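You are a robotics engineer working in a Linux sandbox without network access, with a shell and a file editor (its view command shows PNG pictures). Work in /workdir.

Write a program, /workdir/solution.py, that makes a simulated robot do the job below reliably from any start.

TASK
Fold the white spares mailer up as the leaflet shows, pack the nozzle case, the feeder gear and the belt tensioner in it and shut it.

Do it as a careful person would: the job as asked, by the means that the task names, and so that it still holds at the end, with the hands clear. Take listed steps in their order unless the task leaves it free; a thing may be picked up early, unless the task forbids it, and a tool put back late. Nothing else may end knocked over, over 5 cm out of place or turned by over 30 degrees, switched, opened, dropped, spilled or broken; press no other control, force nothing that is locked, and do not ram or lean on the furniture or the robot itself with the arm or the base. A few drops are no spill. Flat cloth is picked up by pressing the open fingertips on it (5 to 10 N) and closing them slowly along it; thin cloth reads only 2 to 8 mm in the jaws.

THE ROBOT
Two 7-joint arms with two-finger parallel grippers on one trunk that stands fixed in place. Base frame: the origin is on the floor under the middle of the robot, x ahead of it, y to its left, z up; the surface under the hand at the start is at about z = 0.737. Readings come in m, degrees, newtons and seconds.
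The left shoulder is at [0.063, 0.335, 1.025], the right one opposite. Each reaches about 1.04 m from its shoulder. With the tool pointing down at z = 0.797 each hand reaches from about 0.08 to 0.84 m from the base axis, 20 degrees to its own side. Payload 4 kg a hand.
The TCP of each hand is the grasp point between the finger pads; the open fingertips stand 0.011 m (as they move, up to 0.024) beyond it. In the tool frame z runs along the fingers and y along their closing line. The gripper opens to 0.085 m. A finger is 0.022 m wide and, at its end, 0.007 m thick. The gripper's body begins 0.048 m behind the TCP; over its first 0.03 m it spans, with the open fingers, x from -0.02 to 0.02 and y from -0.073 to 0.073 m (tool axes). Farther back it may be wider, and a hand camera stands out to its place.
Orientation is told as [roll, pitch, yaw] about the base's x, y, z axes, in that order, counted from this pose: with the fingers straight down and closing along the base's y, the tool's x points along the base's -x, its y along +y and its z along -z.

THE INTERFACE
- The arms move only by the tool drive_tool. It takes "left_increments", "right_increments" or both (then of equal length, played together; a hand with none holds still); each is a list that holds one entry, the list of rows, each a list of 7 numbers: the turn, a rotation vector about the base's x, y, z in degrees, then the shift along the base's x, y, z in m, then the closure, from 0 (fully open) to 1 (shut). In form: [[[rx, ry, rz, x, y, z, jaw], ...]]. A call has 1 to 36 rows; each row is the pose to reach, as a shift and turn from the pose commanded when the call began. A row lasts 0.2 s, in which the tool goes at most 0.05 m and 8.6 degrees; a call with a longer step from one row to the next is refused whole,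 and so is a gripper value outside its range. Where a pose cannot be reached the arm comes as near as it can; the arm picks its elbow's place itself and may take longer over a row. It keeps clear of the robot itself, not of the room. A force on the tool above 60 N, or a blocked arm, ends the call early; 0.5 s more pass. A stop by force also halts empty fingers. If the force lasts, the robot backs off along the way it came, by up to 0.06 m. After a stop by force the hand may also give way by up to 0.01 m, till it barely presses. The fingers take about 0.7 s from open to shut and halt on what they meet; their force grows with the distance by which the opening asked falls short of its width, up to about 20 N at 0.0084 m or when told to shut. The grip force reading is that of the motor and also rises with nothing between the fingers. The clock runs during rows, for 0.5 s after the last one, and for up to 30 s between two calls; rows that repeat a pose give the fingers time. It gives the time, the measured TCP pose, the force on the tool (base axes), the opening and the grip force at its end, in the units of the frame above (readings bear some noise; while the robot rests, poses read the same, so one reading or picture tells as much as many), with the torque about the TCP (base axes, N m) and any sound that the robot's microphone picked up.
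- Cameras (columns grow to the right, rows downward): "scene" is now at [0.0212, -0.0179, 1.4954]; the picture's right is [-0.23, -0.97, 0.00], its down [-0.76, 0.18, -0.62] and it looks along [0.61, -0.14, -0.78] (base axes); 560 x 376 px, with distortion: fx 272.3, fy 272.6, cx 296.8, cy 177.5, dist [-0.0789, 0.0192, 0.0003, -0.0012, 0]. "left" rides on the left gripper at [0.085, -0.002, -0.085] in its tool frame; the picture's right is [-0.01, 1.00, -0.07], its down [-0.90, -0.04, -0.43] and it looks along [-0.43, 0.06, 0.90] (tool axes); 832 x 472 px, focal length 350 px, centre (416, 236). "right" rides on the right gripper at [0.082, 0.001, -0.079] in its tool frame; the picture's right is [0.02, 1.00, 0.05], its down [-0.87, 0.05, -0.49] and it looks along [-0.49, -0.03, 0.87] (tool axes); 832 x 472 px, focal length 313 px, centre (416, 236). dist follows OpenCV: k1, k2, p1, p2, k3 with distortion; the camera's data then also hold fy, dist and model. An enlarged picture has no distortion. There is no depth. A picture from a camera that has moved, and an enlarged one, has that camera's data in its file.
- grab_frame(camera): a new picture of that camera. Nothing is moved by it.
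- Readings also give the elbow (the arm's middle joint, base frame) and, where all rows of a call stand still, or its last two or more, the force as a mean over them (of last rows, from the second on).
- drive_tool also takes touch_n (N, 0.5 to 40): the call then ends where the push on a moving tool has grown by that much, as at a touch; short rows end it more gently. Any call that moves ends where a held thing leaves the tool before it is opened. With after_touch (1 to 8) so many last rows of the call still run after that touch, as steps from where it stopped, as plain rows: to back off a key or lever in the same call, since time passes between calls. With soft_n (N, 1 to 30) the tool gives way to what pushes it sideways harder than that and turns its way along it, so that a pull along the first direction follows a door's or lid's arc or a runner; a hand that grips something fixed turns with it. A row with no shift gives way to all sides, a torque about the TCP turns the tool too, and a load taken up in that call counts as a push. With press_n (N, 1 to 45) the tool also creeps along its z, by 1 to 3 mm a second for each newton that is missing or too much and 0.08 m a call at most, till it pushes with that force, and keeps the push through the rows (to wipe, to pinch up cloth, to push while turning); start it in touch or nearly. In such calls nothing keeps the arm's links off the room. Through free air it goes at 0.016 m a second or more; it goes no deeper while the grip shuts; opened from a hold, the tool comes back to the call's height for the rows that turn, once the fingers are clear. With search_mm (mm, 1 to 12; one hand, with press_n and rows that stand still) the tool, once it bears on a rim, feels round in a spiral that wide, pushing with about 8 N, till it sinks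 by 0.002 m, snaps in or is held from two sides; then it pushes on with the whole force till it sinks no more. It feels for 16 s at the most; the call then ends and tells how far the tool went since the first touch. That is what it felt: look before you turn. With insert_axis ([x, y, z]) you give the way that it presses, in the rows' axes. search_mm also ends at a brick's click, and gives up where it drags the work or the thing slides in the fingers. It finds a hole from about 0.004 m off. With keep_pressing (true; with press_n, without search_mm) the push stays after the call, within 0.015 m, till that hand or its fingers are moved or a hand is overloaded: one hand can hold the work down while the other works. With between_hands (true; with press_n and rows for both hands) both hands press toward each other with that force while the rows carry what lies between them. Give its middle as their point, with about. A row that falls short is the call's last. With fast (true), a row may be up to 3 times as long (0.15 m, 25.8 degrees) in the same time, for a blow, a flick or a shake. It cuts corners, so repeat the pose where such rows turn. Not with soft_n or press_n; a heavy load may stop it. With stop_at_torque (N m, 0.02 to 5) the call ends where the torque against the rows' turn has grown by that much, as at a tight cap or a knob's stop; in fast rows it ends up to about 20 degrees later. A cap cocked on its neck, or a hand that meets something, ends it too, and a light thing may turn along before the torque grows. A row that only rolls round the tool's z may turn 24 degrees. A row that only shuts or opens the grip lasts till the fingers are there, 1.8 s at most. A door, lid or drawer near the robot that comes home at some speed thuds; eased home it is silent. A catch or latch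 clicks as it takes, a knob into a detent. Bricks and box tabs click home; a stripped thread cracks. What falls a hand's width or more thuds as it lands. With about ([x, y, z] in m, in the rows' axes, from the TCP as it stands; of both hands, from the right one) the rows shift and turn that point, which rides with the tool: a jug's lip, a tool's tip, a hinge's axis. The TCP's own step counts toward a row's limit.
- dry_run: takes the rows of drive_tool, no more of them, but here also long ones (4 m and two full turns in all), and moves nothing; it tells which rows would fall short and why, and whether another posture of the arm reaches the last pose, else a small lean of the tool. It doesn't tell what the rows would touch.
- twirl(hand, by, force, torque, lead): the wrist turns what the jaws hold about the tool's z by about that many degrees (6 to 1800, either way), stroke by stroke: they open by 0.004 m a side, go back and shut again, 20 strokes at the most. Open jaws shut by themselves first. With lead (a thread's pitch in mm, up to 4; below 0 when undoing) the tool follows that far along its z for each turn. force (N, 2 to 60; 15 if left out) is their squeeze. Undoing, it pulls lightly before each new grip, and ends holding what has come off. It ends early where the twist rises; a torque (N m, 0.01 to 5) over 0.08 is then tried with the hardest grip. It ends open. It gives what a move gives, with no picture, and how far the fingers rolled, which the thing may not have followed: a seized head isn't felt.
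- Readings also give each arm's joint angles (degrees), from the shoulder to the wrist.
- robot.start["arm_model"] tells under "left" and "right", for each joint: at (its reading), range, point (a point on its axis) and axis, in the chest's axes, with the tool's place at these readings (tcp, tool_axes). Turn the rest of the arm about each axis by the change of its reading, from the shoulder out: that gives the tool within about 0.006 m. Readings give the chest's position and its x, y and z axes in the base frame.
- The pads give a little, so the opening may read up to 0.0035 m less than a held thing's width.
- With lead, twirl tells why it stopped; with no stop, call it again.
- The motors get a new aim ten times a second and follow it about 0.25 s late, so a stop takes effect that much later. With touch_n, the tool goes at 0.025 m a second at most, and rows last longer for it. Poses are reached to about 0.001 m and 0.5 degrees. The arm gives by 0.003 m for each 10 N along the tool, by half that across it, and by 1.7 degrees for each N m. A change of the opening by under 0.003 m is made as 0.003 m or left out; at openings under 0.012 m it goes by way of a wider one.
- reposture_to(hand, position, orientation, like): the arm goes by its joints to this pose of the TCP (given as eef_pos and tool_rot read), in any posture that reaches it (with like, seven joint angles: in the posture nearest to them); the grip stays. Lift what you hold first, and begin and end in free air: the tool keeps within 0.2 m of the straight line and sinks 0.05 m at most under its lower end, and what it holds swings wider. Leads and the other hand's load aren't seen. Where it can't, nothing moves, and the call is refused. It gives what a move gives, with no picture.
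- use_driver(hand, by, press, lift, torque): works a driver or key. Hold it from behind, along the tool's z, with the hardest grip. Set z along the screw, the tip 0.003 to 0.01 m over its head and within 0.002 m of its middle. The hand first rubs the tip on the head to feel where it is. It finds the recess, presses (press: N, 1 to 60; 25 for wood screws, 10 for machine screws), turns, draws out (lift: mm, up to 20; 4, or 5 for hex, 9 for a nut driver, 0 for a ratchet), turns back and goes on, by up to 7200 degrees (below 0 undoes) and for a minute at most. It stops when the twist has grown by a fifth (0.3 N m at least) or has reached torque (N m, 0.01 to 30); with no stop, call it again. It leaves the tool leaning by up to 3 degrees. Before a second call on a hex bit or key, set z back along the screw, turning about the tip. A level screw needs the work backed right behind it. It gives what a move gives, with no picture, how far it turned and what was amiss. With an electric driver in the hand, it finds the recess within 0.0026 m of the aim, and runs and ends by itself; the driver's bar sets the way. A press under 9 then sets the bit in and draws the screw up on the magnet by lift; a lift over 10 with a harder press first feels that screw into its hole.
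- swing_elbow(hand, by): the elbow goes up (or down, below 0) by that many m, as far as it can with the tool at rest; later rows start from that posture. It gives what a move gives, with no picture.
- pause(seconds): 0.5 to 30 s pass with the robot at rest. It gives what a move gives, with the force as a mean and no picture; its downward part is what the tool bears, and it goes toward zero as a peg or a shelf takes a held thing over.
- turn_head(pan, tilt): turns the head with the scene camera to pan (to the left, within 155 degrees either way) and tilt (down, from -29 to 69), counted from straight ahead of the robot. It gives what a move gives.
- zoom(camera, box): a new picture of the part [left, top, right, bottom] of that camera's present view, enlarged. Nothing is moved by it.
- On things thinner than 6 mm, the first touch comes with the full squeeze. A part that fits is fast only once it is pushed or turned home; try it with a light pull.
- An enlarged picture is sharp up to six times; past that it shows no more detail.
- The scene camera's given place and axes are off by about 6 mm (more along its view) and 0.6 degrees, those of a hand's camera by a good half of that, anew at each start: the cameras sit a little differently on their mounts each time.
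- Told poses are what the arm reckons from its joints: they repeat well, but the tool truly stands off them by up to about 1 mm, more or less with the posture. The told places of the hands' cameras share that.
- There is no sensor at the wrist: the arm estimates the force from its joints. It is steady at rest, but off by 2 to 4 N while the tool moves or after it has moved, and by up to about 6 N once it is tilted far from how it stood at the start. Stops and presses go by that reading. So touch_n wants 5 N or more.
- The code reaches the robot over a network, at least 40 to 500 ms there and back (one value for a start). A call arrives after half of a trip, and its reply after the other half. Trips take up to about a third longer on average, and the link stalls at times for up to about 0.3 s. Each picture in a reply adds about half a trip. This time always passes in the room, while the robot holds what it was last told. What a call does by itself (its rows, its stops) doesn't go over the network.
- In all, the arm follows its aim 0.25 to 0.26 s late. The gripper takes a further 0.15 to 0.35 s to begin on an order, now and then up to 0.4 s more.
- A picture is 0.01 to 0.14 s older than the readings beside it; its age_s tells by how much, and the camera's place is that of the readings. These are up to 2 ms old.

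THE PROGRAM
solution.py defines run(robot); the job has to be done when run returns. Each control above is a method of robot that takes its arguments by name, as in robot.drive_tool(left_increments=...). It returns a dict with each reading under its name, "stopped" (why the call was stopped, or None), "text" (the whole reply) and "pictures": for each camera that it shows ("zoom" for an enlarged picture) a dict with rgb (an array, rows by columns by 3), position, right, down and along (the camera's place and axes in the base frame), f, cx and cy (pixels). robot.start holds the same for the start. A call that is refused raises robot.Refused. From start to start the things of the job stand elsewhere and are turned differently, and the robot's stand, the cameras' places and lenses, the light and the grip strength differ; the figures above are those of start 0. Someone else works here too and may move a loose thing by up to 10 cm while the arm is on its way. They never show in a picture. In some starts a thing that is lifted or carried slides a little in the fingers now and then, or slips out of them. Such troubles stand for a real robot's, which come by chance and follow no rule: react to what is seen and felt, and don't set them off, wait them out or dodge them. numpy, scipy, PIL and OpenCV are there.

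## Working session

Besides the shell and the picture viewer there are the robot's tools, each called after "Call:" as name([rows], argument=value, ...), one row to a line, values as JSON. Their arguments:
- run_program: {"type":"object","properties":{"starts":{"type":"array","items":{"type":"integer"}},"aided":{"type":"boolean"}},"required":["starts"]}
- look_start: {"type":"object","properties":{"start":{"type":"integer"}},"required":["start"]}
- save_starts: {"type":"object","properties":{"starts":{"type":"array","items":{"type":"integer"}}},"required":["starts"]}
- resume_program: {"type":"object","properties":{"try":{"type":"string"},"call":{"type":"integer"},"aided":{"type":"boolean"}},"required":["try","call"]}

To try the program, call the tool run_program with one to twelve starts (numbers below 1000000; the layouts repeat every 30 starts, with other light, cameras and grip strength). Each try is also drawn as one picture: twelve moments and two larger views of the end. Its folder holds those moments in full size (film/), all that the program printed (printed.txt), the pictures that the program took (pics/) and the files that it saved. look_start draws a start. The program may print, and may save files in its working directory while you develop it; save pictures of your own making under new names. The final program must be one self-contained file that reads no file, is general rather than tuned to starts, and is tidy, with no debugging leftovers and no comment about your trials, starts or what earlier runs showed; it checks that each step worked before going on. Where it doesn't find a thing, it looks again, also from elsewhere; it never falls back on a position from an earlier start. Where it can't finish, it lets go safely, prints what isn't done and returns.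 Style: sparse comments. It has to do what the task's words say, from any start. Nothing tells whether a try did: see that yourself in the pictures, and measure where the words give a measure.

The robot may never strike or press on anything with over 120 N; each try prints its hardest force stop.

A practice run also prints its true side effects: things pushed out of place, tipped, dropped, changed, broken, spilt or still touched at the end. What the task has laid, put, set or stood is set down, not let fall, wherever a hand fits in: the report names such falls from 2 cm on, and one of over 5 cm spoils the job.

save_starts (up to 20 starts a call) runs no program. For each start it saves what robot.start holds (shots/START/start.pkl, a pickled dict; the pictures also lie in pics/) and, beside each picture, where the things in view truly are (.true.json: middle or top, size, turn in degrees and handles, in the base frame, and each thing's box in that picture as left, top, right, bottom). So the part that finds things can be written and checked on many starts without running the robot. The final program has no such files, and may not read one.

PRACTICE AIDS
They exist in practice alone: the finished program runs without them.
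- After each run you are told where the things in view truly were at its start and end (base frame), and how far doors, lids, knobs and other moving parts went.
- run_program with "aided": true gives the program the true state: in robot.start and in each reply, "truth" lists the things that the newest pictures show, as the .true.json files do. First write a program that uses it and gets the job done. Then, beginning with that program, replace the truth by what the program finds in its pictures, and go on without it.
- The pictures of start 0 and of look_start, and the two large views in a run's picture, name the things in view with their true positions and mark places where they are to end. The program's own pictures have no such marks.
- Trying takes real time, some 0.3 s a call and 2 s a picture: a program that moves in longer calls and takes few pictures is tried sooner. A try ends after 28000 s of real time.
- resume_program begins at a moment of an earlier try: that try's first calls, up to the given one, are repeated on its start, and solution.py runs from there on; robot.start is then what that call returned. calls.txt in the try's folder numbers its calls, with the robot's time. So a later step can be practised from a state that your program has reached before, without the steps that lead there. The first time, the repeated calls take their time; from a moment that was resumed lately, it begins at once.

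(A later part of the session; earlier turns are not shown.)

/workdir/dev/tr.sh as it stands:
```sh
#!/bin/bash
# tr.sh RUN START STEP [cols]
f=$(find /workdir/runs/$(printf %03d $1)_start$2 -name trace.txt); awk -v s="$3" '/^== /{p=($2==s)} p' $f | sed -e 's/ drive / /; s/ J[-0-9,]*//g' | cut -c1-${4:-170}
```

Call:
run_program(starts=[36,40,38,41,42,44,46,48], aided=true)

```text
start 36: the program ran to its end; ended at 781 s after 357 calls; force stops 0; side effects: none; picture: runs/047_start36/film.png
truly, at the start (base frame, m): white spares mailer middle [0.62, -0.176, 0.74], turned -71.0 degrees; nozzle case middle [0.474, -0.47, 0.747], turned -53.0 degrees; white spares mailer inside top [0.624, -0.175, 0.742], turned -71.0 degrees; feeder gear middle [0.573, -0.5, 0.747], turned 164.0 degrees; belt tensioner middle [0.796, 0.101, 0.747], turned -26.0 degrees; white spares mailer right front ear middle [0.576, -0.31, 0.74], turned to -0.0 degrees (shut 90.0, open 0.0); white spares mailer right wall top middle [0.673, -0.333, 0.74], turned to -0.0 degrees (shut 90.0, open 0.0); white spares mailer right inner wall middle [0.685, -0.368, 0.74], turned to -0.0 degrees (shut 90.0, open 0.0); white spares mailer left front ear middle [0.504, -0.096, 0.74], turned to -0.0 degrees (shut 90.0, open 0.0); white spares mailer left inner wall middle [0.556, 0.016, 0.74], turned to -0.0 degrees (shut 90.0, open 0.0); white spares mailer right outer wall middle [0.661, -0.297, 0.74], turned to -0.0 degrees (shut 90.0, open 0.0); white spares mailer left wall top middle [0.567, -0.019, 0.74], turned to -0.0 degrees (shut 90.0, open 0.0); white spares mailer front wall middle [0.539, -0.203, 0.74], turned to 0.0 degrees (shut 90.0, open 0.0); white spares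 mailer left outer wall middle [0.579, -0.055, 0.74], turned to -0.0 degrees (shut 90.0, open 0.0); white spares mailer right back ear middle [0.736, -0.256, 0.74], turned to 0.0 degrees (shut 90.0, open 0.0); white spares mailer left back ear middle [0.665, -0.042, 0.74], turned to 0.0 degrees (shut 90.0, open 0.0)
truly, at the end (base frame, m): white spares mailer middle [0.584, 0.002, 0.74], turned -89.0 degrees; white spares mailer left wall top middle [0.581, 0.092, 0.81], turned to 88.2 degrees (shut 90.0, open 0.0); white spares mailer right wall top middle [0.586, -0.089, 0.81], turned to 90.0 degrees (shut 90.0, open 0.0); white spares mailer left outer wall middle [0.581, 0.095, 0.775], turned to 89.6 degrees (shut 90.0, open 0.0); white spares mailer left front ear middle [0.552, 0.091, 0.774], turned to 89.5 degrees (shut 90.0, open 0.0); white spares mailer right front ear middle [0.557, -0.089, 0.774], turned to 89.4 degrees (shut 90.0, open 0.0); white spares mailer right outer wall middle [0.586, -0.092, 0.775], turned to 89.6 degrees (shut 90.0, open 0.0); white spares mailer left inner wall middle [0.582, 0.088, 0.776], turned to 91.2 degrees (shut 90.0, open 0.0); white spares mailer left lid wing middle [0.584, 0.082, 0.782], turned to 93.7 degrees (shut 90.0, open 0.0); white spares mailer right inner wall middle [0.586, -0.085, 0.776], turned to 89.4 degrees (shut 90.0, open 0.0); white spares mailer right lid wing middle [0.588, -0.078, 0.782], turned to 94.9 degrees (shut 90.0, open 0.0); white spares mailer lid middle [0.584, 0.002, 0.807], turned to 91.5 degrees (shut 90.0, open 0.0); white spares mailer front wall middle [0.532, 0.0, 0.775], turned to 89.3 degrees (shut 90.0, open 0.0); white spares mailer tuck flap middle [0.535, 0.0, 0.774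], turned to 88.1 degrees (shut 90.0, open 0.0); white spares mailer back wall middle [0.635, 0.003, 0.775], turned to 91.1 degrees (shut 90.0, open 0.0)
truly, parts that move: white spares mailer right front ear turns from 90 (shut) to 0 (open) degrees: -0 at the start, -12.9 to 148.7 on the way, 89.4 at the end; white spares mailer right wall top turns from 90 (shut) to 0 (open) degrees: -0 at the start, -0 to 90.8 on the way, 90 at the end; white spares mailer right inner wall turns from 90 (shut) to 0 (open) degrees: -0 at the start, -0 to 108.7 on the way, 89.4 at the end; white spares mailer left front ear turns from 90 (shut) to 0 (open) degrees: -0 at the start, -12.9 to 151.8 on the way, 89.5 at the end; white spares mailer left inner wall turns from 90 (shut) to 0 (open) degrees: -0 at the start, -0 to 110.6 on the way, 91.2 at the end; white spares mailer right outer wall turns from 90 (shut) to 0 (open) degrees: -0 at the start, -0 to 90.2 on the way, 89.6 at the end; white spares mailer left wall top turns from 90 (shut) to 0 (open) degrees: -0 at the start, -0.3 to 88.5 on the way, 88.2 at the end; white spares mailer front wall turns from 90 (shut) to 0 (open) degrees: 0 at the start, 0 to 141.3 on the way, 89.3 at the end
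The mailer is folded, packed and shut.
t780 Fmax 34

start 40: the program ran to its end; ended at 848 s after 367 calls; force stops 0; side effects: none; picture: runs/047_start40/film.png
truly, at the start (base frame, m): white spares mailer middle [0.594, -0.183, 0.739], turned -106.0 degrees; nozzle case middle [0.718, 0.223, 0.745], turned -6.0 degrees; white spares mailer inside top [0.598, -0.184, 0.74], turned -106.0 degrees; feeder gear middle [0.459, -0.469, 0.745], turned -53.0 degrees; belt tensioner middle [0.664, -0.411, 0.745], turned 77.0 degrees; white spares mailer left front ear middle [0.544, -0.051, 0.739], turned to -0.0 degrees (shut 90.0, open 0.0); white spares mailer right inner wall middle [0.538, -0.378, 0.739], turned to -0.0 degrees (shut 90.0, open 0.0); white spares mailer right wall top middle [0.548, -0.342, 0.739], turned to -0.0 degrees (shut 90.0, open 0.0); white spares mailer front wall middle [0.512, -0.159, 0.739], turned to 0.0 degrees (shut 90.0, open 0.0); white spares mailer right outer wall middle [0.559, -0.306, 0.739], turned to -0.0 degrees (shut 90.0, open 0.0); white spares mailer right front ear middle [0.482, -0.268, 0.739], turned to -0.0 degrees (shut 90.0, open 0.0); white spares mailer left outer wall middle [0.629, -0.06, 0.739], turned to -0.0 degrees (shut 90.0, open 0.0); white spares mailer left wall top middle [0.64, -0.023, 0.739], turned to -0.0 degrees (shut 90.0, open 0.0); white spares mailer left inner wall middle [0.65, 0.012, 0.739], turned to -0.0 degrees (shut 90.0, open 0.0); white spares mailer right back ear middle [0.644, -0.314, 0.739], turned to 0.0 degrees (shut 90.0, open 0.0)
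truly, at the end (base frame, m): white spares mailer middle [0.597, 0.001, 0.739], turned -90.0 degrees; white spares mailer right wall top middle [0.597, -0.089, 0.808], turned to 89.8 degrees (shut 90.0, open 0.0); white spares mailer left wall top middle [0.596, 0.091, 0.808], turned to 86.8 degrees (shut 90.0, open 0.0); white spares mailer right front ear middle [0.568, -0.089, 0.772], turned to 89.5 degrees (shut 90.0, open 0.0); white spares mailer right outer wall middle [0.597, -0.092, 0.773], turned to 89.6 degrees (shut 90.0, open 0.0); white spares mailer left outer wall middle [0.596, 0.095, 0.773], turned to 89.6 degrees (shut 90.0, open 0.0); white spares mailer left front ear middle [0.567, 0.091, 0.772], turned to 89.5 degrees (shut 90.0, open 0.0); white spares mailer right inner wall middle [0.597, -0.085, 0.774], turned to 89.6 degrees (shut 90.0, open 0.0); white spares mailer right lid wing middle [0.599, -0.079, 0.78], turned to 94.6 degrees (shut 90.0, open 0.0); white spares mailer left inner wall middle [0.597, 0.087, 0.774], turned to 92.6 degrees (shut 90.0, open 0.0); white spares mailer left lid wing middle [0.599, 0.082, 0.78], turned to 92.7 degrees (shut 90.0, open 0.0); white spares mailer lid middle [0.597, 0.001, 0.805], turned to 91.5 degrees (shut 90.0, open 0.0); white spares mailer front wall middle [0.545, 0.001, 0.773], turned to 89.3 degrees (shut 90.0, open 0.0); white spares mailer tuck flap middle [0.548, 0.001, 0.772], turned to 88.2 degrees (shut 90.0, open 0.0); white spares mailer back wall middle [0.648, 0.001, 0.773], turned to 91.1 degrees (shut 90.0, open 0.0)
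truly, parts that move: white spares mailer left front ear turns from 90 (shut) to 0 (open) degrees: -0 at the start, -11 to 152.1 on the way, 89.5 at the end; white spares mailer right inner wall turns from 90 (shut) to 0 (open) degrees: -0 at the start, -0 to 109.3 on the way, 89.6 at the end; white spares mailer right wall top turns from 90 (shut) to 0 (open) degrees: -0 at the start, -0 to 89.8 on the way, 89.8 at the end; white spares mailer front wall turns from 90 (shut) to 0 (open) degrees: 0 at the start, 0 to 140.3 on the way, 89.3 at the end; white spares mailer right outer wall turns from 90 (shut) to 0 (open) degrees: -0 at the start, -0 to 90.4 on the way, 89.6 at the end; white spares mailer right front ear turns from 90 (shut) to 0 (open) degrees: -0 at the start, -11 to 151.1 on the way, 89.5 at the end; white spares mailer left outer wall turns from 90 (shut) to 0 (open) degrees: -0 at the start, -0 to 90.2 on the way, 89.6 at the end; white spares mailer left wall top turns from 90 (shut) to 0 (open) degrees: -0 at the start, -0.3 to 87.3 on the way, 86.8 at the end
The mailer is folded, packed and shut.
t847 Fmax 28

start 38: the program ran to its end; ended at 804 s after 398 calls; force stops 0; side effects: none; picture: runs/047_start38/film.png
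truly, at the start (base frame, m): white spares mailer middle [0.552, 0.101, 0.749], turned -67.0 degrees; nozzle case middle [0.679, -0.275, 0.756], turned -71.0 degrees; white spares mailer inside top [0.556, 0.102, 0.751], turned -67.0 degrees; feeder gear middle [0.525, 0.366, 0.756], turned 35.0 degrees; belt tensioner middle [0.515, -0.167, 0.755], turned -141.0 degrees; white spares mailer right front ear middle [0.517, -0.036, 0.749], turned to -0.0 degrees (shut 90.0, open 0.0); white spares mailer right inner wall middle [0.63, -0.086, 0.749], turned to -0.0 degrees (shut 90.0, open 0.0); white spares mailer right wall top middle [0.616, -0.052, 0.749], turned to -0.0 degrees (shut 90.0, open 0.0); white spares mailer right outer wall middle [0.601, -0.018, 0.749], turned to -0.0 degrees (shut 90.0, open 0.0); white spares mailer left front ear middle [0.431, 0.172, 0.749], turned to -0.0 degrees (shut 90.0, open 0.0); white spares mailer left outer wall middle [0.503, 0.219, 0.749], turned to -0.0 degrees (shut 90.0, open 0.0); white spares mailer left wall top middle [0.488, 0.254, 0.749], turned to -0.0 degrees (shut 90.0, open 0.0); white spares mailer left inner wall middle [0.474, 0.288, 0.749], turned to -0.0 degrees (shut 90.0, open 0.0); white spares mailer front wall middle [0.473, 0.068, 0.749], turned to 0.0 degrees (shut 90.0, open 0.0); white spares mailer right back ear middle [0.673, 0.029, 0.749], turned to 0.0 degrees (shut 90.0, open 0.0); white spares mailer left back ear middle [0.587, 0.237, 0.749], turned to 0.0 degrees (shut 90.0, open 0.0)
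truly, at the end (base frame, m): white spares mailer middle [0.542, -0.002, 0.749], turned -90.0 degrees; white spares mailer right wall top middle [0.542, -0.092, 0.818], turned to 89.7 degrees (shut 90.0, open 0.0); white spares mailer left wall top middle [0.542, 0.089, 0.818], turned to 87.3 degrees (shut 90.0, open 0.0); white spares mailer right front ear middle [0.513, -0.092, 0.783], turned to 89.5 degrees (shut 90.0, open 0.0); white spares mailer right outer wall middle [0.542, -0.095, 0.784], turned to 89.6 degrees (shut 90.0, open 0.0); white spares mailer left outer wall middle [0.542, 0.092, 0.784], turned to 89.6 degrees (shut 90.0, open 0.0); white spares mailer left front ear middle [0.513, 0.088, 0.783], turned to 89.4 degrees (shut 90.0, open 0.0); white spares mailer right inner wall middle [0.542, -0.088, 0.785], turned to 89.7 degrees (shut 90.0, open 0.0); white spares mailer right lid wing middle [0.544, -0.081, 0.791], turned to 94.9 degrees (shut 90.0, open 0.0); white spares mailer left inner wall middle [0.542, 0.085, 0.785], turned to 92.1 degrees (shut 90.0, open 0.0); white spares mailer left lid wing middle [0.544, 0.079, 0.791], turned to 94.2 degrees (shut 90.0, open 0.0); white spares mailer lid middle [0.542, -0.002, 0.816], turned to 91.6 degrees (shut 90.0, open 0.0); white spares mailer front wall middle [0.49, -0.002, 0.784], turned to 89.3 degrees (shut 90.0, open 0.0); white spares mailer tuck flap middle [0.493, -0.002, 0.783], turned to 88.0 degrees (shut 90.0, open 0.0); white spares mailer back wall middle [0.593, -0.001, 0.784], turned to 91.1 degrees (shut 90.0, open 0.0)
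truly, parts that move: white spares mailer right front ear turns from 90 (shut) to 0 (open) degrees: -0 at the start, -12.4 to 153 on the way, 89.5 at the end; white spares mailer right inner wall turns from 90 (shut) to 0 (open) degrees: -0 at the start, -0 to 109.4 on the way, 89.7 at the end; white spares mailer right wall top turns from 90 (shut) to 0 (open) degrees: -0 at the start, -0 to 90.1 on the way, 89.7 at the end; white spares mailer right outer wall turns from 90 (shut) to 0 (open) degrees: -0 at the start, -0 to 90.4 on the way, 89.6 at the end; white spares mailer left front ear turns from 90 (shut) to 0 (open) degrees: -0 at the start, -12.4 to 150.6 on the way, 89.4 at the end; white spares mailer left outer wall turns from 90 (shut) to 0 (open) degrees: -0 at the start, -0 to 90.3 on the way, 89.6 at the end; white spares mailer left wall top turns from 90 (shut) to 0 (open) degrees: -0 at the start, -0.6 to 88.2 on the way, 87.3 at the end; white spares mailer left inner wall turns from 90 (shut) to 0 (open) degrees: -0 at the start, -0 to 110.8 on the way, 92.1 at the end
The mailer is folded, packed and shut.
t803 Fmax 35

start 41: the program ran to its end; ended at 804 s after 391 calls; force stops 0; side effects: none; picture: runs/047_start41/film.png
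truly, at the start (base frame, m): white spares mailer middle [0.531, -0.008, 0.743], turned -65.0 degrees; nozzle case middle [0.605, 0.299, 0.75], turned 147.0 degrees; white spares mailer inside top [0.535, -0.006, 0.745], turned -65.0 degrees; feeder gear middle [0.726, -0.199, 0.749], turned 7.0 degrees; belt tensioner middle [0.667, -0.31, 0.75], turned -105.0 degrees; white spares mailer left inner wall middle [0.447, 0.177, 0.743], turned to -0.0 degrees (shut 90.0, open 0.0); white spares mailer left wall top middle [0.462, 0.143, 0.743], turned to -0.0 degrees (shut 90.0, open 0.0); white spares mailer left back ear middle [0.561, 0.13, 0.743], turned to 0.0 degrees (shut 90.0, open 0.0); white spares mailer left outer wall middle [0.478, 0.109, 0.743], turned to -0.0 degrees (shut 90.0, open 0.0); white spares mailer left lid wing middle [0.641, 0.161, 0.743], turned to 0.0 degrees (shut 90.0, open 0.0); white spares mailer left front ear middle [0.408, 0.059, 0.743], turned to -0.0 degrees (shut 90.0, open 0.0); white spares mailer right front ear middle [0.502, -0.145, 0.743], turned to -0.0 degrees (shut 90.0, open 0.0); white spares mailer right inner wall middle [0.616, -0.192, 0.743], turned to -0.0 degrees (shut 90.0, open 0.0); white spares mailer right wall top middle [0.601, -0.159, 0.743], turned to -0.0 degrees (shut 90.0, open 0.0); white spares mailer back wall middle [0.61, 0.028, 0.743], turned to -0.0 degrees (shut 90.0, open 0.0); white spares mailer right outer wall middle [0.585, -0.124, 0.743], turned to -0.0 degrees (shut 90.0, open 0.0)
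truly, at the end (base frame, m): white spares mailer middle [0.543, 0.0, 0.743], turned -90.0 degrees; white spares mailer right wall top middle [0.544, -0.091, 0.812], turned to 90.7 degrees (shut 90.0, open 0.0); white spares mailer left wall top middle [0.542, 0.09, 0.812], turned to 88.9 degrees (shut 90.0, open 0.0); white spares mailer right front ear middle [0.515, -0.091, 0.777], turned to 89.5 degrees (shut 90.0, open 0.0); white spares mailer right outer wall middle [0.544, -0.094, 0.778], turned to 89.6 degrees (shut 90.0, open 0.0); white spares mailer left outer wall middle [0.542, 0.093, 0.778], turned to 89.6 degrees (shut 90.0, open 0.0); white spares mailer left front ear middle [0.513, 0.09, 0.777], turned to 89.4 degrees (shut 90.0, open 0.0); white spares mailer right inner wall middle [0.544, -0.087, 0.778], turned to 88.7 degrees (shut 90.0, open 0.0); white spares mailer left inner wall middle [0.542, 0.086, 0.779], turned to 90.5 degrees (shut 90.0, open 0.0); white spares mailer right lid wing middle [0.546, -0.08, 0.785], turned to 94.4 degrees (shut 90.0, open 0.0); white spares mailer left lid wing middle [0.544, 0.08, 0.785], turned to 93.7 degrees (shut 90.0, open 0.0); white spares mailer lid middle [0.543, 0.0, 0.81], turned to 91.6 degrees (shut 90.0, open 0.0); white spares mailer front wall middle [0.491, -0.001, 0.777], turned to 89.3 degrees (shut 90.0, open 0.0); white spares mailer tuck flap middle [0.494, -0.001, 0.777], turned to 88.1 degrees (shut 90.0, open 0.0); white spares mailer back wall middle [0.594, 0.0, 0.778], turned to 91.1 degrees (shut 90.0, open 0.0)
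truly, parts that move: white spares mailer left inner wall turns from 90 (shut) to 0 (open) degrees: -0 at the start, -0 to 110.6 on the way, 90.5 at the end; white spares mailer left wall top turns from 90 (shut) to 0 (open) degrees: -0 at the start, -0.6 to 89.2 on the way, 88.9 at the end; white spares mailer left back ear turns from 90 (shut) to 0 (open) degrees: 0 at the start, -19 to 152.4 on the way, 89.5 at the end; white spares mailer left outer wall turns from 90 (shut) to 0 (open) degrees: -0 at the start, -0 to 90.4 on the way, 89.6 at the end; white spares mailer left lid wing turns from 90 (shut) to 0 (open) degrees: 0 at the start, 0 to 159.9 on the way, 93.7 at the end; white spares mailer left front ear turns from 90 (shut) to 0 (open) degrees: -0 at the start, -12.7 to 150.9 on the way, 89.4 at the end; white spares mailer right front ear turns from 90 (shut) to 0 (open) degrees: -0 at the start, -12.7 to 152.1 on the way, 89.5 at the end; white spares mailer right inner wall turns from 90 (shut) to 0 (open) degrees: -0 at the start, -0 to 109.2 on the way, 88.7 at the end
The mailer is folded, packed and shut.
t803 Fmax 39

start 42: the program ran to its end; ended at 896 s after 380 calls; force stops 0; side effects: none; picture: runs/047_start42/film.png
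truly, at the start (base frame, m): white spares mailer middle [0.609, 0.087, 0.74], turned -99.0 degrees; nozzle case middle [0.773, -0.238, 0.747], turned -125.0 degrees; white spares mailer inside top [0.613, 0.087, 0.741], turned -99.0 degrees; feeder gear middle [0.625, 0.365, 0.746], turned -127.0 degrees; belt tensioner middle [0.673, -0.244, 0.746], turned -146.0 degrees; white spares mailer left front ear middle [0.543, 0.212, 0.74], turned to -0.0 degrees (shut 90.0, open 0.0); white spares mailer front wall middle [0.524, 0.101, 0.74], turned to -0.0 degrees (shut 90.0, open 0.0); white spares mailer left outer wall middle [0.629, 0.214, 0.74], turned to -0.0 degrees (shut 90.0, open 0.0); white spares mailer left wall top middle [0.635, 0.251, 0.74], turned to -0.0 degrees (shut 90.0, open 0.0); white spares mailer right inner wall middle [0.577, -0.113, 0.74], turned to -0.0 degrees (shut 90.0, open 0.0); white spares mailer left inner wall middle [0.641, 0.288, 0.74], turned to -0.0 degrees (shut 90.0, open 0.0); white spares mailer right wall top middle [0.583, -0.076, 0.74], turned to -0.0 degrees (shut 90.0, open 0.0); white spares mailer left back ear middle [0.71, 0.185, 0.74], turned to 0.0 degrees (shut 90.0, open 0.0); white spares mailer right outer wall middle [0.589, -0.039, 0.74], turned to -0.0 degrees (shut 90.0, open 0.0); white spares mailer right front ear middle [0.508, -0.011, 0.74], turned to -0.0 degrees (shut 90.0, open 0.0); white spares mailer back wall middle [0.694, 0.074, 0.74], turned to -0.0 degrees (shut 90.0, open 0.0)
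truly, at the end (base frame, m): white spares mailer middle [0.614, 0.004, 0.74], turned -90.0 degrees; white spares mailer right wall top middle [0.614, -0.086, 0.809], turned to 89.6 degrees (shut 90.0, open 0.0); white spares mailer left wall top middle [0.614, 0.094, 0.809], turned to 87.2 degrees (shut 90.0, open 0.0); white spares mailer right front ear middle [0.585, -0.086, 0.773], turned to 89.5 degrees (shut 90.0, open 0.0); white spares mailer right outer wall middle [0.614, -0.089, 0.775], turned to 89.6 degrees (shut 90.0, open 0.0); white spares mailer left outer wall middle [0.614, 0.098, 0.775], turned to 89.6 degrees (shut 90.0, open 0.0); white spares mailer left front ear middle [0.584, 0.094, 0.773], turned to 89.5 degrees (shut 90.0, open 0.0); white spares mailer right inner wall middle [0.614, -0.082, 0.775], turned to 89.8 degrees (shut 90.0, open 0.0); white spares mailer left inner wall middle [0.614, 0.091, 0.776], turned to 92.2 degrees (shut 90.0, open 0.0); white spares mailer right lid wing middle [0.616, -0.076, 0.781], turned to 94.8 degrees (shut 90.0, open 0.0); white spares mailer left lid wing middle [0.616, 0.085, 0.781], turned to 93.3 degrees (shut 90.0, open 0.0); white spares mailer lid middle [0.614, 0.004, 0.807], turned to 91.5 degrees (shut 90.0, open 0.0); white spares mailer front wall middle [0.562, 0.004, 0.774], turned to 89.3 degrees (shut 90.0, open 0.0); white spares mailer tuck flap middle [0.565, 0.004, 0.773], turned to 88.1 degrees (shut 90.0, open 0.0); white spares mailer back wall middle [0.665, 0.004, 0.775], turned to 91.1 degrees (shut 90.0, open 0.0)
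truly, parts that move: white spares mailer left front ear turns from 90 (shut) to 0 (open) degrees: -0 at the start, -11.9 to 150.6 on the way, 89.5 at the end; white spares mailer front wall turns from 90 (shut) to 0 (open) degrees: -0 at the start, -0 to 140.8 on the way, 89.3 at the end; white spares mailer left outer wall turns from 90 (shut) to 0 (open) degrees: -0 at the start, -0 to 90.3 on the way, 89.6 at the end; white spares mailer left wall top turns from 90 (shut) to 0 (open) degrees: -0 at the start, -0.5 to 87.3 on the way, 87.2 at the end; white spares mailer right inner wall turns from 90 (shut) to 0 (open) degrees: -0 at the start, -0 to 109 on the way, 89.8 at the end; white spares mailer left inner wall turns from 90 (shut) to 0 (open) degrees: -0 at the start, -0 to 109.3 on the way, 92.2 at the end; white spares mailer right wall top turns from 90 (shut) to 0 (open) degrees: -0 at the start, -0 to 90.3 on the way, 89.6 at the end; white spares mailer left back ear turns from 90 (shut) to 0 (open) degrees: 0 at the start, -18.4 to 153.4 on the way, 89.5 at the end
The mailer is folded, packed and shut.
t895 Fmax 27

start 44: the program ran to its end; ended at 890 s after 387 calls; force stops 0; side effects: none; picture: runs/047_start44/film.png
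truly, at the start (base frame, m): white spares mailer middle [0.541, -0.091, 0.743], turned -120.0 degrees; nozzle case middle [0.623, 0.181, 0.749], turned -41.0 degrees; white spares mailer inside top [0.544, -0.093, 0.744], turned -120.0 degrees; feeder gear middle [0.587, -0.426, 0.75], turned -153.0 degrees; belt tensioner middle [0.704, -0.314, 0.75], turned 74.0 degrees; white spares mailer right back ear middle [0.557, -0.231, 0.743], turned to 0.0 degrees (shut 90.0, open 0.0); white spares mailer right lid wing middle [0.633, -0.269, 0.743], turned to 0.0 degrees (shut 90.0, open 0.0); white spares mailer right inner wall middle [0.438, -0.266, 0.743], turned to -0.0 degrees (shut 90.0, open 0.0); white spares mailer right wall top middle [0.457, -0.234, 0.743], turned to -0.0 degrees (shut 90.0, open 0.0); white spares mailer right outer wall middle [0.476, -0.201, 0.743], turned to -0.0 degrees (shut 90.0, open 0.0); white spares mailer left front ear middle [0.525, 0.049, 0.743], turned to -0.0 degrees (shut 90.0, open 0.0); white spares mailer left outer wall middle [0.606, 0.02, 0.743], turned to -0.0 degrees (shut 90.0, open 0.0); white spares mailer left wall top middle [0.625, 0.053, 0.743], turned to -0.0 degrees (shut 90.0, open 0.0); white spares mailer left inner wall middle [0.643, 0.084, 0.743], turned to -0.0 degrees (shut 90.0, open 0.0); white spares mailer front wall middle [0.467, -0.047, 0.743], turned to 0.0 degrees (shut 90.0, open 0.0); white spares mailer back wall middle [0.615, -0.134, 0.743], turned to -0.0 degrees (shut 90.0, open 0.0)
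truly, at the end (base frame, m): white spares mailer middle [0.553, 0.0, 0.743], turned -86.0 degrees; white spares mailer right wall top middle [0.559, -0.09, 0.812], turned to 90.3 degrees (shut 90.0, open 0.0); white spares mailer left wall top middle [0.547, 0.09, 0.812], turned to 88.6 degrees (shut 90.0, open 0.0); white spares mailer right front ear middle [0.527, -0.092, 0.778], turned to 89.4 degrees (shut 90.0, open 0.0); white spares mailer right outer wall middle [0.559, -0.093, 0.778], turned to 89.6 degrees (shut 90.0, open 0.0); white spares mailer right inner wall middle [0.559, -0.086, 0.778], turned to 89.1 degrees (shut 90.0, open 0.0); white spares mailer left outer wall middle [0.547, 0.093, 0.778], turned to 89.6 degrees (shut 90.0, open 0.0); white spares mailer left front ear middle [0.516, 0.088, 0.778], turned to 89.4 degrees (shut 90.0, open 0.0); white spares mailer right lid wing middle [0.56, -0.08, 0.785], turned to 93.9 degrees (shut 90.0, open 0.0); white spares mailer left inner wall middle [0.548, 0.086, 0.779], turned to 90.8 degrees (shut 90.0, open 0.0); white spares mailer left lid wing middle [0.55, 0.081, 0.785], turned to 93.0 degrees (shut 90.0, open 0.0); white spares mailer lid middle [0.554, 0.0, 0.81], turned to 91.4 degrees (shut 90.0, open 0.0); white spares mailer front wall middle [0.499, -0.004, 0.777], turned to 84.5 degrees (shut 90.0, open 0.0); white spares mailer tuck flap middle [0.504, -0.003, 0.777], turned to 88.1 degrees (shut 90.0, open 0.0); white spares mailer back wall middle [0.604, 0.003, 0.778], turned to 91.1 degrees (shut 90.0, open 0.0)
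truly, parts that move: white spares mailer right back ear turns from 90 (shut) to 0 (open) degrees: 0 at the start, -19.6 to 153.3 on the way, 89.5 at the end; white spares mailer right lid wing turns from 90 (shut) to 0 (open) degrees: 0 at the start, -1.4 to 159.9 on the way, 93.9 at the end; white spares mailer right inner wall turns from 90 (shut) to 0 (open) degrees: -0 at the start, -0 to 109.4 on the way, 89.1 at the end; white spares mailer right wall top turns from 90 (shut) to 0 (open) degrees: -0 at the start, -0 to 91 on the way, 90.3 at the end; white spares mailer right outer wall turns from 90 (shut) to 0 (open) degrees: -0 at the start, -0 to 90.3 on the way, 89.6 at the end; white spares mailer left front ear turns from 90 (shut) to 0 (open) degrees: -0 at the start, -12.6 to 150.8 on the way, 89.4 at the end; white spares mailer left outer wall turns from 90 (shut) to 0 (open) degrees: -0 at the start, -0 to 90.4 on the way, 89.6 at the end; white spares mailer left wall top turns from 90 (shut) to 0 (open) degrees: -0 at the start, -0.5 to 88.8 on the way, 88.6 at the end
The mailer is folded, packed and shut.
t889 Fmax 34

start 46: the program ran to its end; ended at 837 s after 368 calls; force stops 0; side effects: none; picture: runs/047_start46/film.png
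truly, at the start (base frame, m): white spares mailer middle [0.527, 0.14, 0.744], turned -86.0 degrees; nozzle case middle [0.644, 0.375, 0.751], turned 74.0 degrees; white spares mailer inside top [0.531, 0.14, 0.746], turned -86.0 degrees; feeder gear middle [0.732, -0.15, 0.751], turned -81.0 degrees; belt tensioner middle [0.581, -0.149, 0.75], turned -146.0 degrees; white spares mailer left outer wall middle [0.517, 0.268, 0.744], turned to -0.0 degrees (shut 90.0, open 0.0); white spares mailer left front ear middle [0.434, 0.246, 0.744], turned to -0.0 degrees (shut 90.0, open 0.0); white spares mailer left wall top middle [0.514, 0.305, 0.744], turned to -0.0 degrees (shut 90.0, open 0.0); white spares mailer left inner wall middle [0.512, 0.342, 0.744], turned to -0.0 degrees (shut 90.0, open 0.0); white spares mailer left back ear middle [0.603, 0.259, 0.744], turned to 0.0 degrees (shut 90.0, open 0.0); white spares mailer front wall middle [0.442, 0.133, 0.744], turned to 0.0 degrees (shut 90.0, open 0.0); white spares mailer back wall middle [0.613, 0.147, 0.744], turned to -0.0 degrees (shut 90.0, open 0.0); white spares mailer left lid wing middle [0.688, 0.26, 0.744], turned to 0.0 degrees (shut 90.0, open 0.0); white spares mailer right inner wall middle [0.543, -0.062, 0.744], turned to -0.0 degrees (shut 90.0, open 0.0); white spares mailer right wall top middle [0.54, -0.025, 0.744], turned to -0.0 degrees (shut 90.0, open 0.0); white spares mailer right front ear middle [0.452, 0.021, 0.744], turned to -0.0 degrees (shut 90.0, open 0.0)
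truly, at the end (base frame, m): white spares mailer middle [0.545, -0.001, 0.744], turned -90.0 degrees; white spares mailer right wall top middle [0.545, -0.092, 0.813], turned to 89.9 degrees (shut 90.0, open 0.0); white spares mailer left wall top middle [0.544, 0.089, 0.814], turned to 87.1 degrees (shut 90.0, open 0.0); white spares mailer right outer wall middle [0.545, -0.095, 0.779], turned to 89.6 degrees (shut 90.0, open 0.0); white spares mailer right front ear middle [0.516, -0.092, 0.777], turned to 89.5 degrees (shut 90.0, open 0.0); white spares mailer left outer wall middle [0.544, 0.092, 0.779], turned to 89.6 degrees (shut 90.0, open 0.0); white spares mailer left front ear middle [0.516, 0.089, 0.777], turned to 89.5 degrees (shut 90.0, open 0.0); white spares mailer right inner wall middle [0.545, -0.088, 0.78], turned to 89.5 degrees (shut 90.0, open 0.0); white spares mailer right lid wing middle [0.548, -0.081, 0.786], turned to 96.1 degrees (shut 90.0, open 0.0); white spares mailer left inner wall middle [0.544, 0.085, 0.78], turned to 92.3 degrees (shut 90.0, open 0.0); white spares mailer left lid wing middle [0.547, 0.079, 0.786], turned to 93.2 degrees (shut 90.0, open 0.0); white spares mailer lid middle [0.546, -0.001, 0.811], turned to 92.2 degrees (shut 90.0, open 0.0); white spares mailer front wall middle [0.493, -0.002, 0.779], turned to 90.0 degrees (shut 90.0, open 0.0); white spares mailer tuck flap middle [0.496, -0.002, 0.778], turned to 87.3 degrees (shut 90.0, open 0.0); white spares mailer back wall middle [0.596, -0.001, 0.779], turned to 90.4 degrees (shut 90.0, open 0.0)
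truly, parts that move: white spares mailer left outer wall turns from 90 (shut) to 0 (open) degrees: -0 at the start, -0 to 90.3 on the way, 89.6 at the end; white spares mailer left front ear turns from 90 (shut) to 0 (open) degrees: -0 at the start, -12.8 to 149.9 on the way, 89.5 at the end; white spares mailer left wall top turns from 90 (shut) to 0 (open) degrees: -0 at the start, -0.5 to 87.6 on the way, 87.1 at the end; white spares mailer left inner wall turns from 90 (shut) to 0 (open) degrees: -0 at the start, -0 to 109.5 on the way, 92.3 at the end; white spares mailer left back ear turns from 90 (shut) to 0 (open) degrees: 0 at the start, -21.1 to 152.5 on the way, 89.5 at the end; white spares mailer front wall turns from 90 (shut) to 0 (open) degrees: 0 at the start, 0 to 141.2 on the way, 90 at the end; white spares mailer back wall turns from 90 (shut) to 0 (open) degrees: -0 at the start, -0 to 145.6 on the way, 90.4 at the end; white spares mailer left lid wing turns from 90 (shut) to 0 (open) degrees: 0 at the start, 0 to 162 on the way, 93.2 at the end
The mailer is folded, packed and shut.
t836 Fmax 29

start 48: the program ran to its end; ended at 796 s after 378 calls; force stops 0; side effects: none; picture: runs/047_start48/film.png
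truly, at the start (base frame, m): white spares mailer middle [0.597, -0.126, 0.74], turned -137.0 degrees; nozzle case middle [0.508, -0.508, 0.747], turned -52.0 degrees; white spares mailer inside top [0.6, -0.129, 0.741], turned -137.0 degrees; feeder gear middle [0.623, 0.196, 0.746], turned 144.0 degrees; belt tensioner middle [0.658, -0.392, 0.746], turned 30.0 degrees; white spares mailer left front ear middle [0.622, 0.013, 0.74], turned to -0.0 degrees (shut 90.0, open 0.0); white spares mailer front wall middle [0.539, -0.063, 0.74], turned to 0.0 degrees (shut 90.0, open 0.0); white spares mailer right inner wall middle [0.448, -0.264, 0.74], turned to -0.0 degrees (shut 90.0, open 0.0); white spares mailer left outer wall middle [0.691, -0.039, 0.74], turned to -0.0 degrees (shut 90.0, open 0.0); white spares mailer right wall top middle [0.475, -0.238, 0.74], turned to -0.0 degrees (shut 90.0, open 0.0); white spares mailer right lid wing middle [0.634, -0.323, 0.74], turned to 0.0 degrees (shut 90.0, open 0.0); white spares mailer left wall top middle [0.719, -0.013, 0.74], turned to -0.0 degrees (shut 90.0, open 0.0); white spares mailer right back ear middle [0.572, -0.264, 0.74], turned to 0.0 degrees (shut 90.0, open 0.0); white spares mailer right front ear middle [0.457, -0.14, 0.74], turned to -0.0 degrees (shut 90.0, open 0.0); white spares mailer left inner wall middle [0.746, 0.012, 0.74], turned to -0.0 degrees (shut 90.0, open 0.0); white spares mailer right outer wall middle [0.503, -0.213, 0.74], turned to -0.0 degrees (shut 90.0, open 0.0)
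truly, at the end (base frame, m): white spares mailer middle [0.552, 0.002, 0.74], turned -89.0 degrees; white spares mailer right wall top middle [0.553, -0.088, 0.809], turned to 90.4 degrees (shut 90.0, open 0.0); white spares mailer left wall top middle [0.551, 0.092, 0.809], turned to 88.6 degrees (shut 90.0, open 0.0); white spares mailer right front ear middle [0.524, -0.088, 0.773], turned to 89.5 degrees (shut 90.0, open 0.0); white spares mailer right outer wall middle [0.553, -0.092, 0.774], turned to 89.6 degrees (shut 90.0, open 0.0); white spares mailer left outer wall middle [0.551, 0.096, 0.774], turned to 89.6 degrees (shut 90.0, open 0.0); white spares mailer left front ear middle [0.522, 0.092, 0.773], turned to 89.5 degrees (shut 90.0, open 0.0); white spares mailer right inner wall middle [0.553, -0.084, 0.775], turned to 89.0 degrees (shut 90.0, open 0.0); white spares mailer right lid wing middle [0.555, -0.078, 0.781], turned to 94.3 degrees (shut 90.0, open 0.0); white spares mailer left inner wall middle [0.551, 0.088, 0.775], turned to 90.8 degrees (shut 90.0, open 0.0); white spares mailer left lid wing middle [0.553, 0.083, 0.781], turned to 93.3 degrees (shut 90.0, open 0.0); white spares mailer lid middle [0.552, 0.002, 0.806], turned to 91.5 degrees (shut 90.0, open 0.0); white spares mailer front wall middle [0.5, 0.001, 0.774], turned to 89.3 degrees (shut 90.0, open 0.0); white spares mailer tuck flap middle [0.503, 0.001, 0.773], turned to 88.2 degrees (shut 90.0, open 0.0); white spares mailer back wall middle [0.603, 0.003, 0.774], turned to 91.0 degrees (shut 90.0, open 0.0)
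truly, parts that move: white spares mailer left front ear turns from 90 (shut) to 0 (open) degrees: -0 at the start, -12.7 to 149.9 on the way, 89.5 at the end; white spares mailer front wall turns from 90 (shut) to 0 (open) degrees: 0 at the start, 0 to 141.2 on the way, 89.3 at the end; white spares mailer right inner wall turns from 90 (shut) to 0 (open) degrees: -0 at the start, -0 to 108.2 on the way, 89 at the end; white spares mailer left outer wall turns from 90 (shut) to 0 (open) degrees: -0 at the start, -0 to 90.4 on the way, 89.6 at the end; white spares mailer right wall top turns from 90 (shut) to 0 (open) degrees: -0 at the start, -0 to 90.9 on the way, 90.4 at the end; white spares mailer right lid wing turns from 90 (shut) to 0 (open) degrees: 0 at the start, 0 to 160.5 on the way, 94.3 at the end; white spares mailer left wall top turns from 90 (shut) to 0 (open) degrees: -0 at the start, -0.5 to 88.8 on the way, 88.6 at the end; white spares mailer right back ear turns from 90 (shut) to 0 (open) degrees: 0 at the start, -18.6 to 152.9 on the way, 89.5 at the end
The mailer is folded, packed and shut.
t795 Fmax 35
```

```bash
cd /workdir && python3 dev/sum.py 47 | cut -c1-600
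```

```text
047_start36 calls 8 12 3 8 26 6 8 26 22 52 8 7 11 16 | last  l=90(92) rw=90(95) lw=90(94)
    s6 repost; s7#20 ok 130/39 3.7,-2.5,0.2 ; s8 repost; s12 repost; s12#34 ok 177/26 0.7,3.3,0.3 
047_start38 calls 8 41 3 8 26 6 8 26 22 52 8 7 11 16 | last  l=91(92) rw=90(95) lw=90(94)
    s6 repost; s8 repost; s12 repost; s12#37 ok 176/28 0.1,3.2,-0.0 
047_start40 calls 8 23 3 8 26 6 8 22 22 52 8 7 11 16 | last  rw=90(95) lt=90(87)
    s8 repost; s12 repost; s12#35 ok 172/32 -0.1,3.1,-0.1 
047_start41 calls 8 34 6 8 26 6 8 26 22 52 8 7 11 16 | last  l=90(92) rw=90(94) lw=90(94)
    s7#24 ok 116/37 3.3,-2.4,0.5 ; s8 repost; s12 repost
047_start42 calls 8 30 3 8 26 6 8 22 22 53 8 7 11 16 | last  rw=90(95) lw=90(93)
    s6 repost; s8 repost; s12 repost
047_start44 calls 8 23 6 8 26 6 8 26 22 59 8 7 11 16 | last  rw=90(94)
    s8 repost; s12 repost
047_start46 calls 8 23 3 8 26 6 8 22 22 52 8 7 11 16 | last  rw=90(96) lw=90(93)
    s4#11 ok 285/68 -0.6,1.0,0.2 rbe=-0(-8) lbe=-0(-8); s5#12 ok 231/31 -0.5,0.7,0.3 lbe=0(-8); s5#13 ok 163/17 0.5,0.8,-0.1 lbe=0(-8); s5#14 ok 385/41 -0.0,0.6,-0.0 lbe=0(-8); s5#15 ok 361/45 0.2,0.7,-0.1 lbe=0(-8); s6 repost; s8 repost; s12 repost
047_start48 calls 8 23 7 8 26 6 8 26 22 52 8 7 11 16 | last  l=90(92) rw=90(94) lw=90(93)
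    s8 repost; s9 repost; s12 repost
```

```bash
cd /workdir && wc -l src/*.py && dev/tr.sh 47 44 13 | tail -80
```

```text
  153 src/a_geom.py
  198 src/b_move.py
  283 src/c_see.py
  668 src/d_job.py
 1302 total
== 13 shut the lid
t834 let_go:1014 R 21,-51,35 w50 F1,-1,1 | -2,-0,1 y-1 t0 
t837 let_go:1015 R 250,-40,170 w0 F-0,1,2 | -1,-0,1 y-1 t0 
t838 pause view:572 | -1,-0,1 y-1 t0 
t840 pause view:572 | -1,-0,1 y-1 t0 
  look t840 #41 ok 212/58 err 0.3,2.2,0.5 rw=91(94)
t844 shut:1259 L 97,-4,84 w56 F3,-1,0 | 2,-0,1 y-1 t0 
t846 shut:1260 L 98,-4,67 w56 F2,-3,7 | 2,-0,1 y-1 t0 
t849 shut:1261 R 0,75,216 w71 F-2,0,1 | 2,-0,1 y-1 t0 
t853 shut:1262 R -0,21,153 w40 F-1,-0,4 | 2,-0,1 y-1 t0  l=9 t=106
t860 shut:1263 R -0,-19,88 w45 F-1,-3,5 | 2,-0,1 y-1 t0  l=61 t=116
t863 shut:1265 R 0,-35,90 w76 F0,-1,3 | 2,-0,1 y-1 t0  fw=84 t=102
t866 shut:1266 R -0,-41,70 w76 F1,-1,3 | 2,-0,1 y-1 t0  l=92 t=88
t870 pause shut:1267 | 2,-0,1 y-1 t0 
t872 shut:1268 R 0,-41,111 w76 F-0,-0,0 | 2,-0,1 y-1 t0 
t874 shut:1269 R 30,-86,54 w0 F-0,-1,0 | 2,-0,1 y-1 t0 
t876 shut:1270 R 31,-62,54 w0 F-0,-0,-0 | 4,6,1 y3 t0 
t877 shut:1271 R 30,-85,55 w0 F-1,1,-0 | 4,6,1 y3 t0 
t878 shut:1272 L 98,-4,110 w56 F3,-0,1 | 4,6,1 y3 t0 
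t882 shut:1274 R 251,-40,170 w0 F-1,-1,1 | 4,6,1 y3 t0  bw=91
t886 shut:1274 L 250,-40,170 w0 F3,-1,2 | 4,6,1 y3 t0 
t888 pause view:572 | 4,6,1 y3 t0 
t889 pause view:572 | 4,6,1 y3 t0 
  look t889 #42 ok 277/61 err -1.2,0.6,-0.2 rw=90(94)
```

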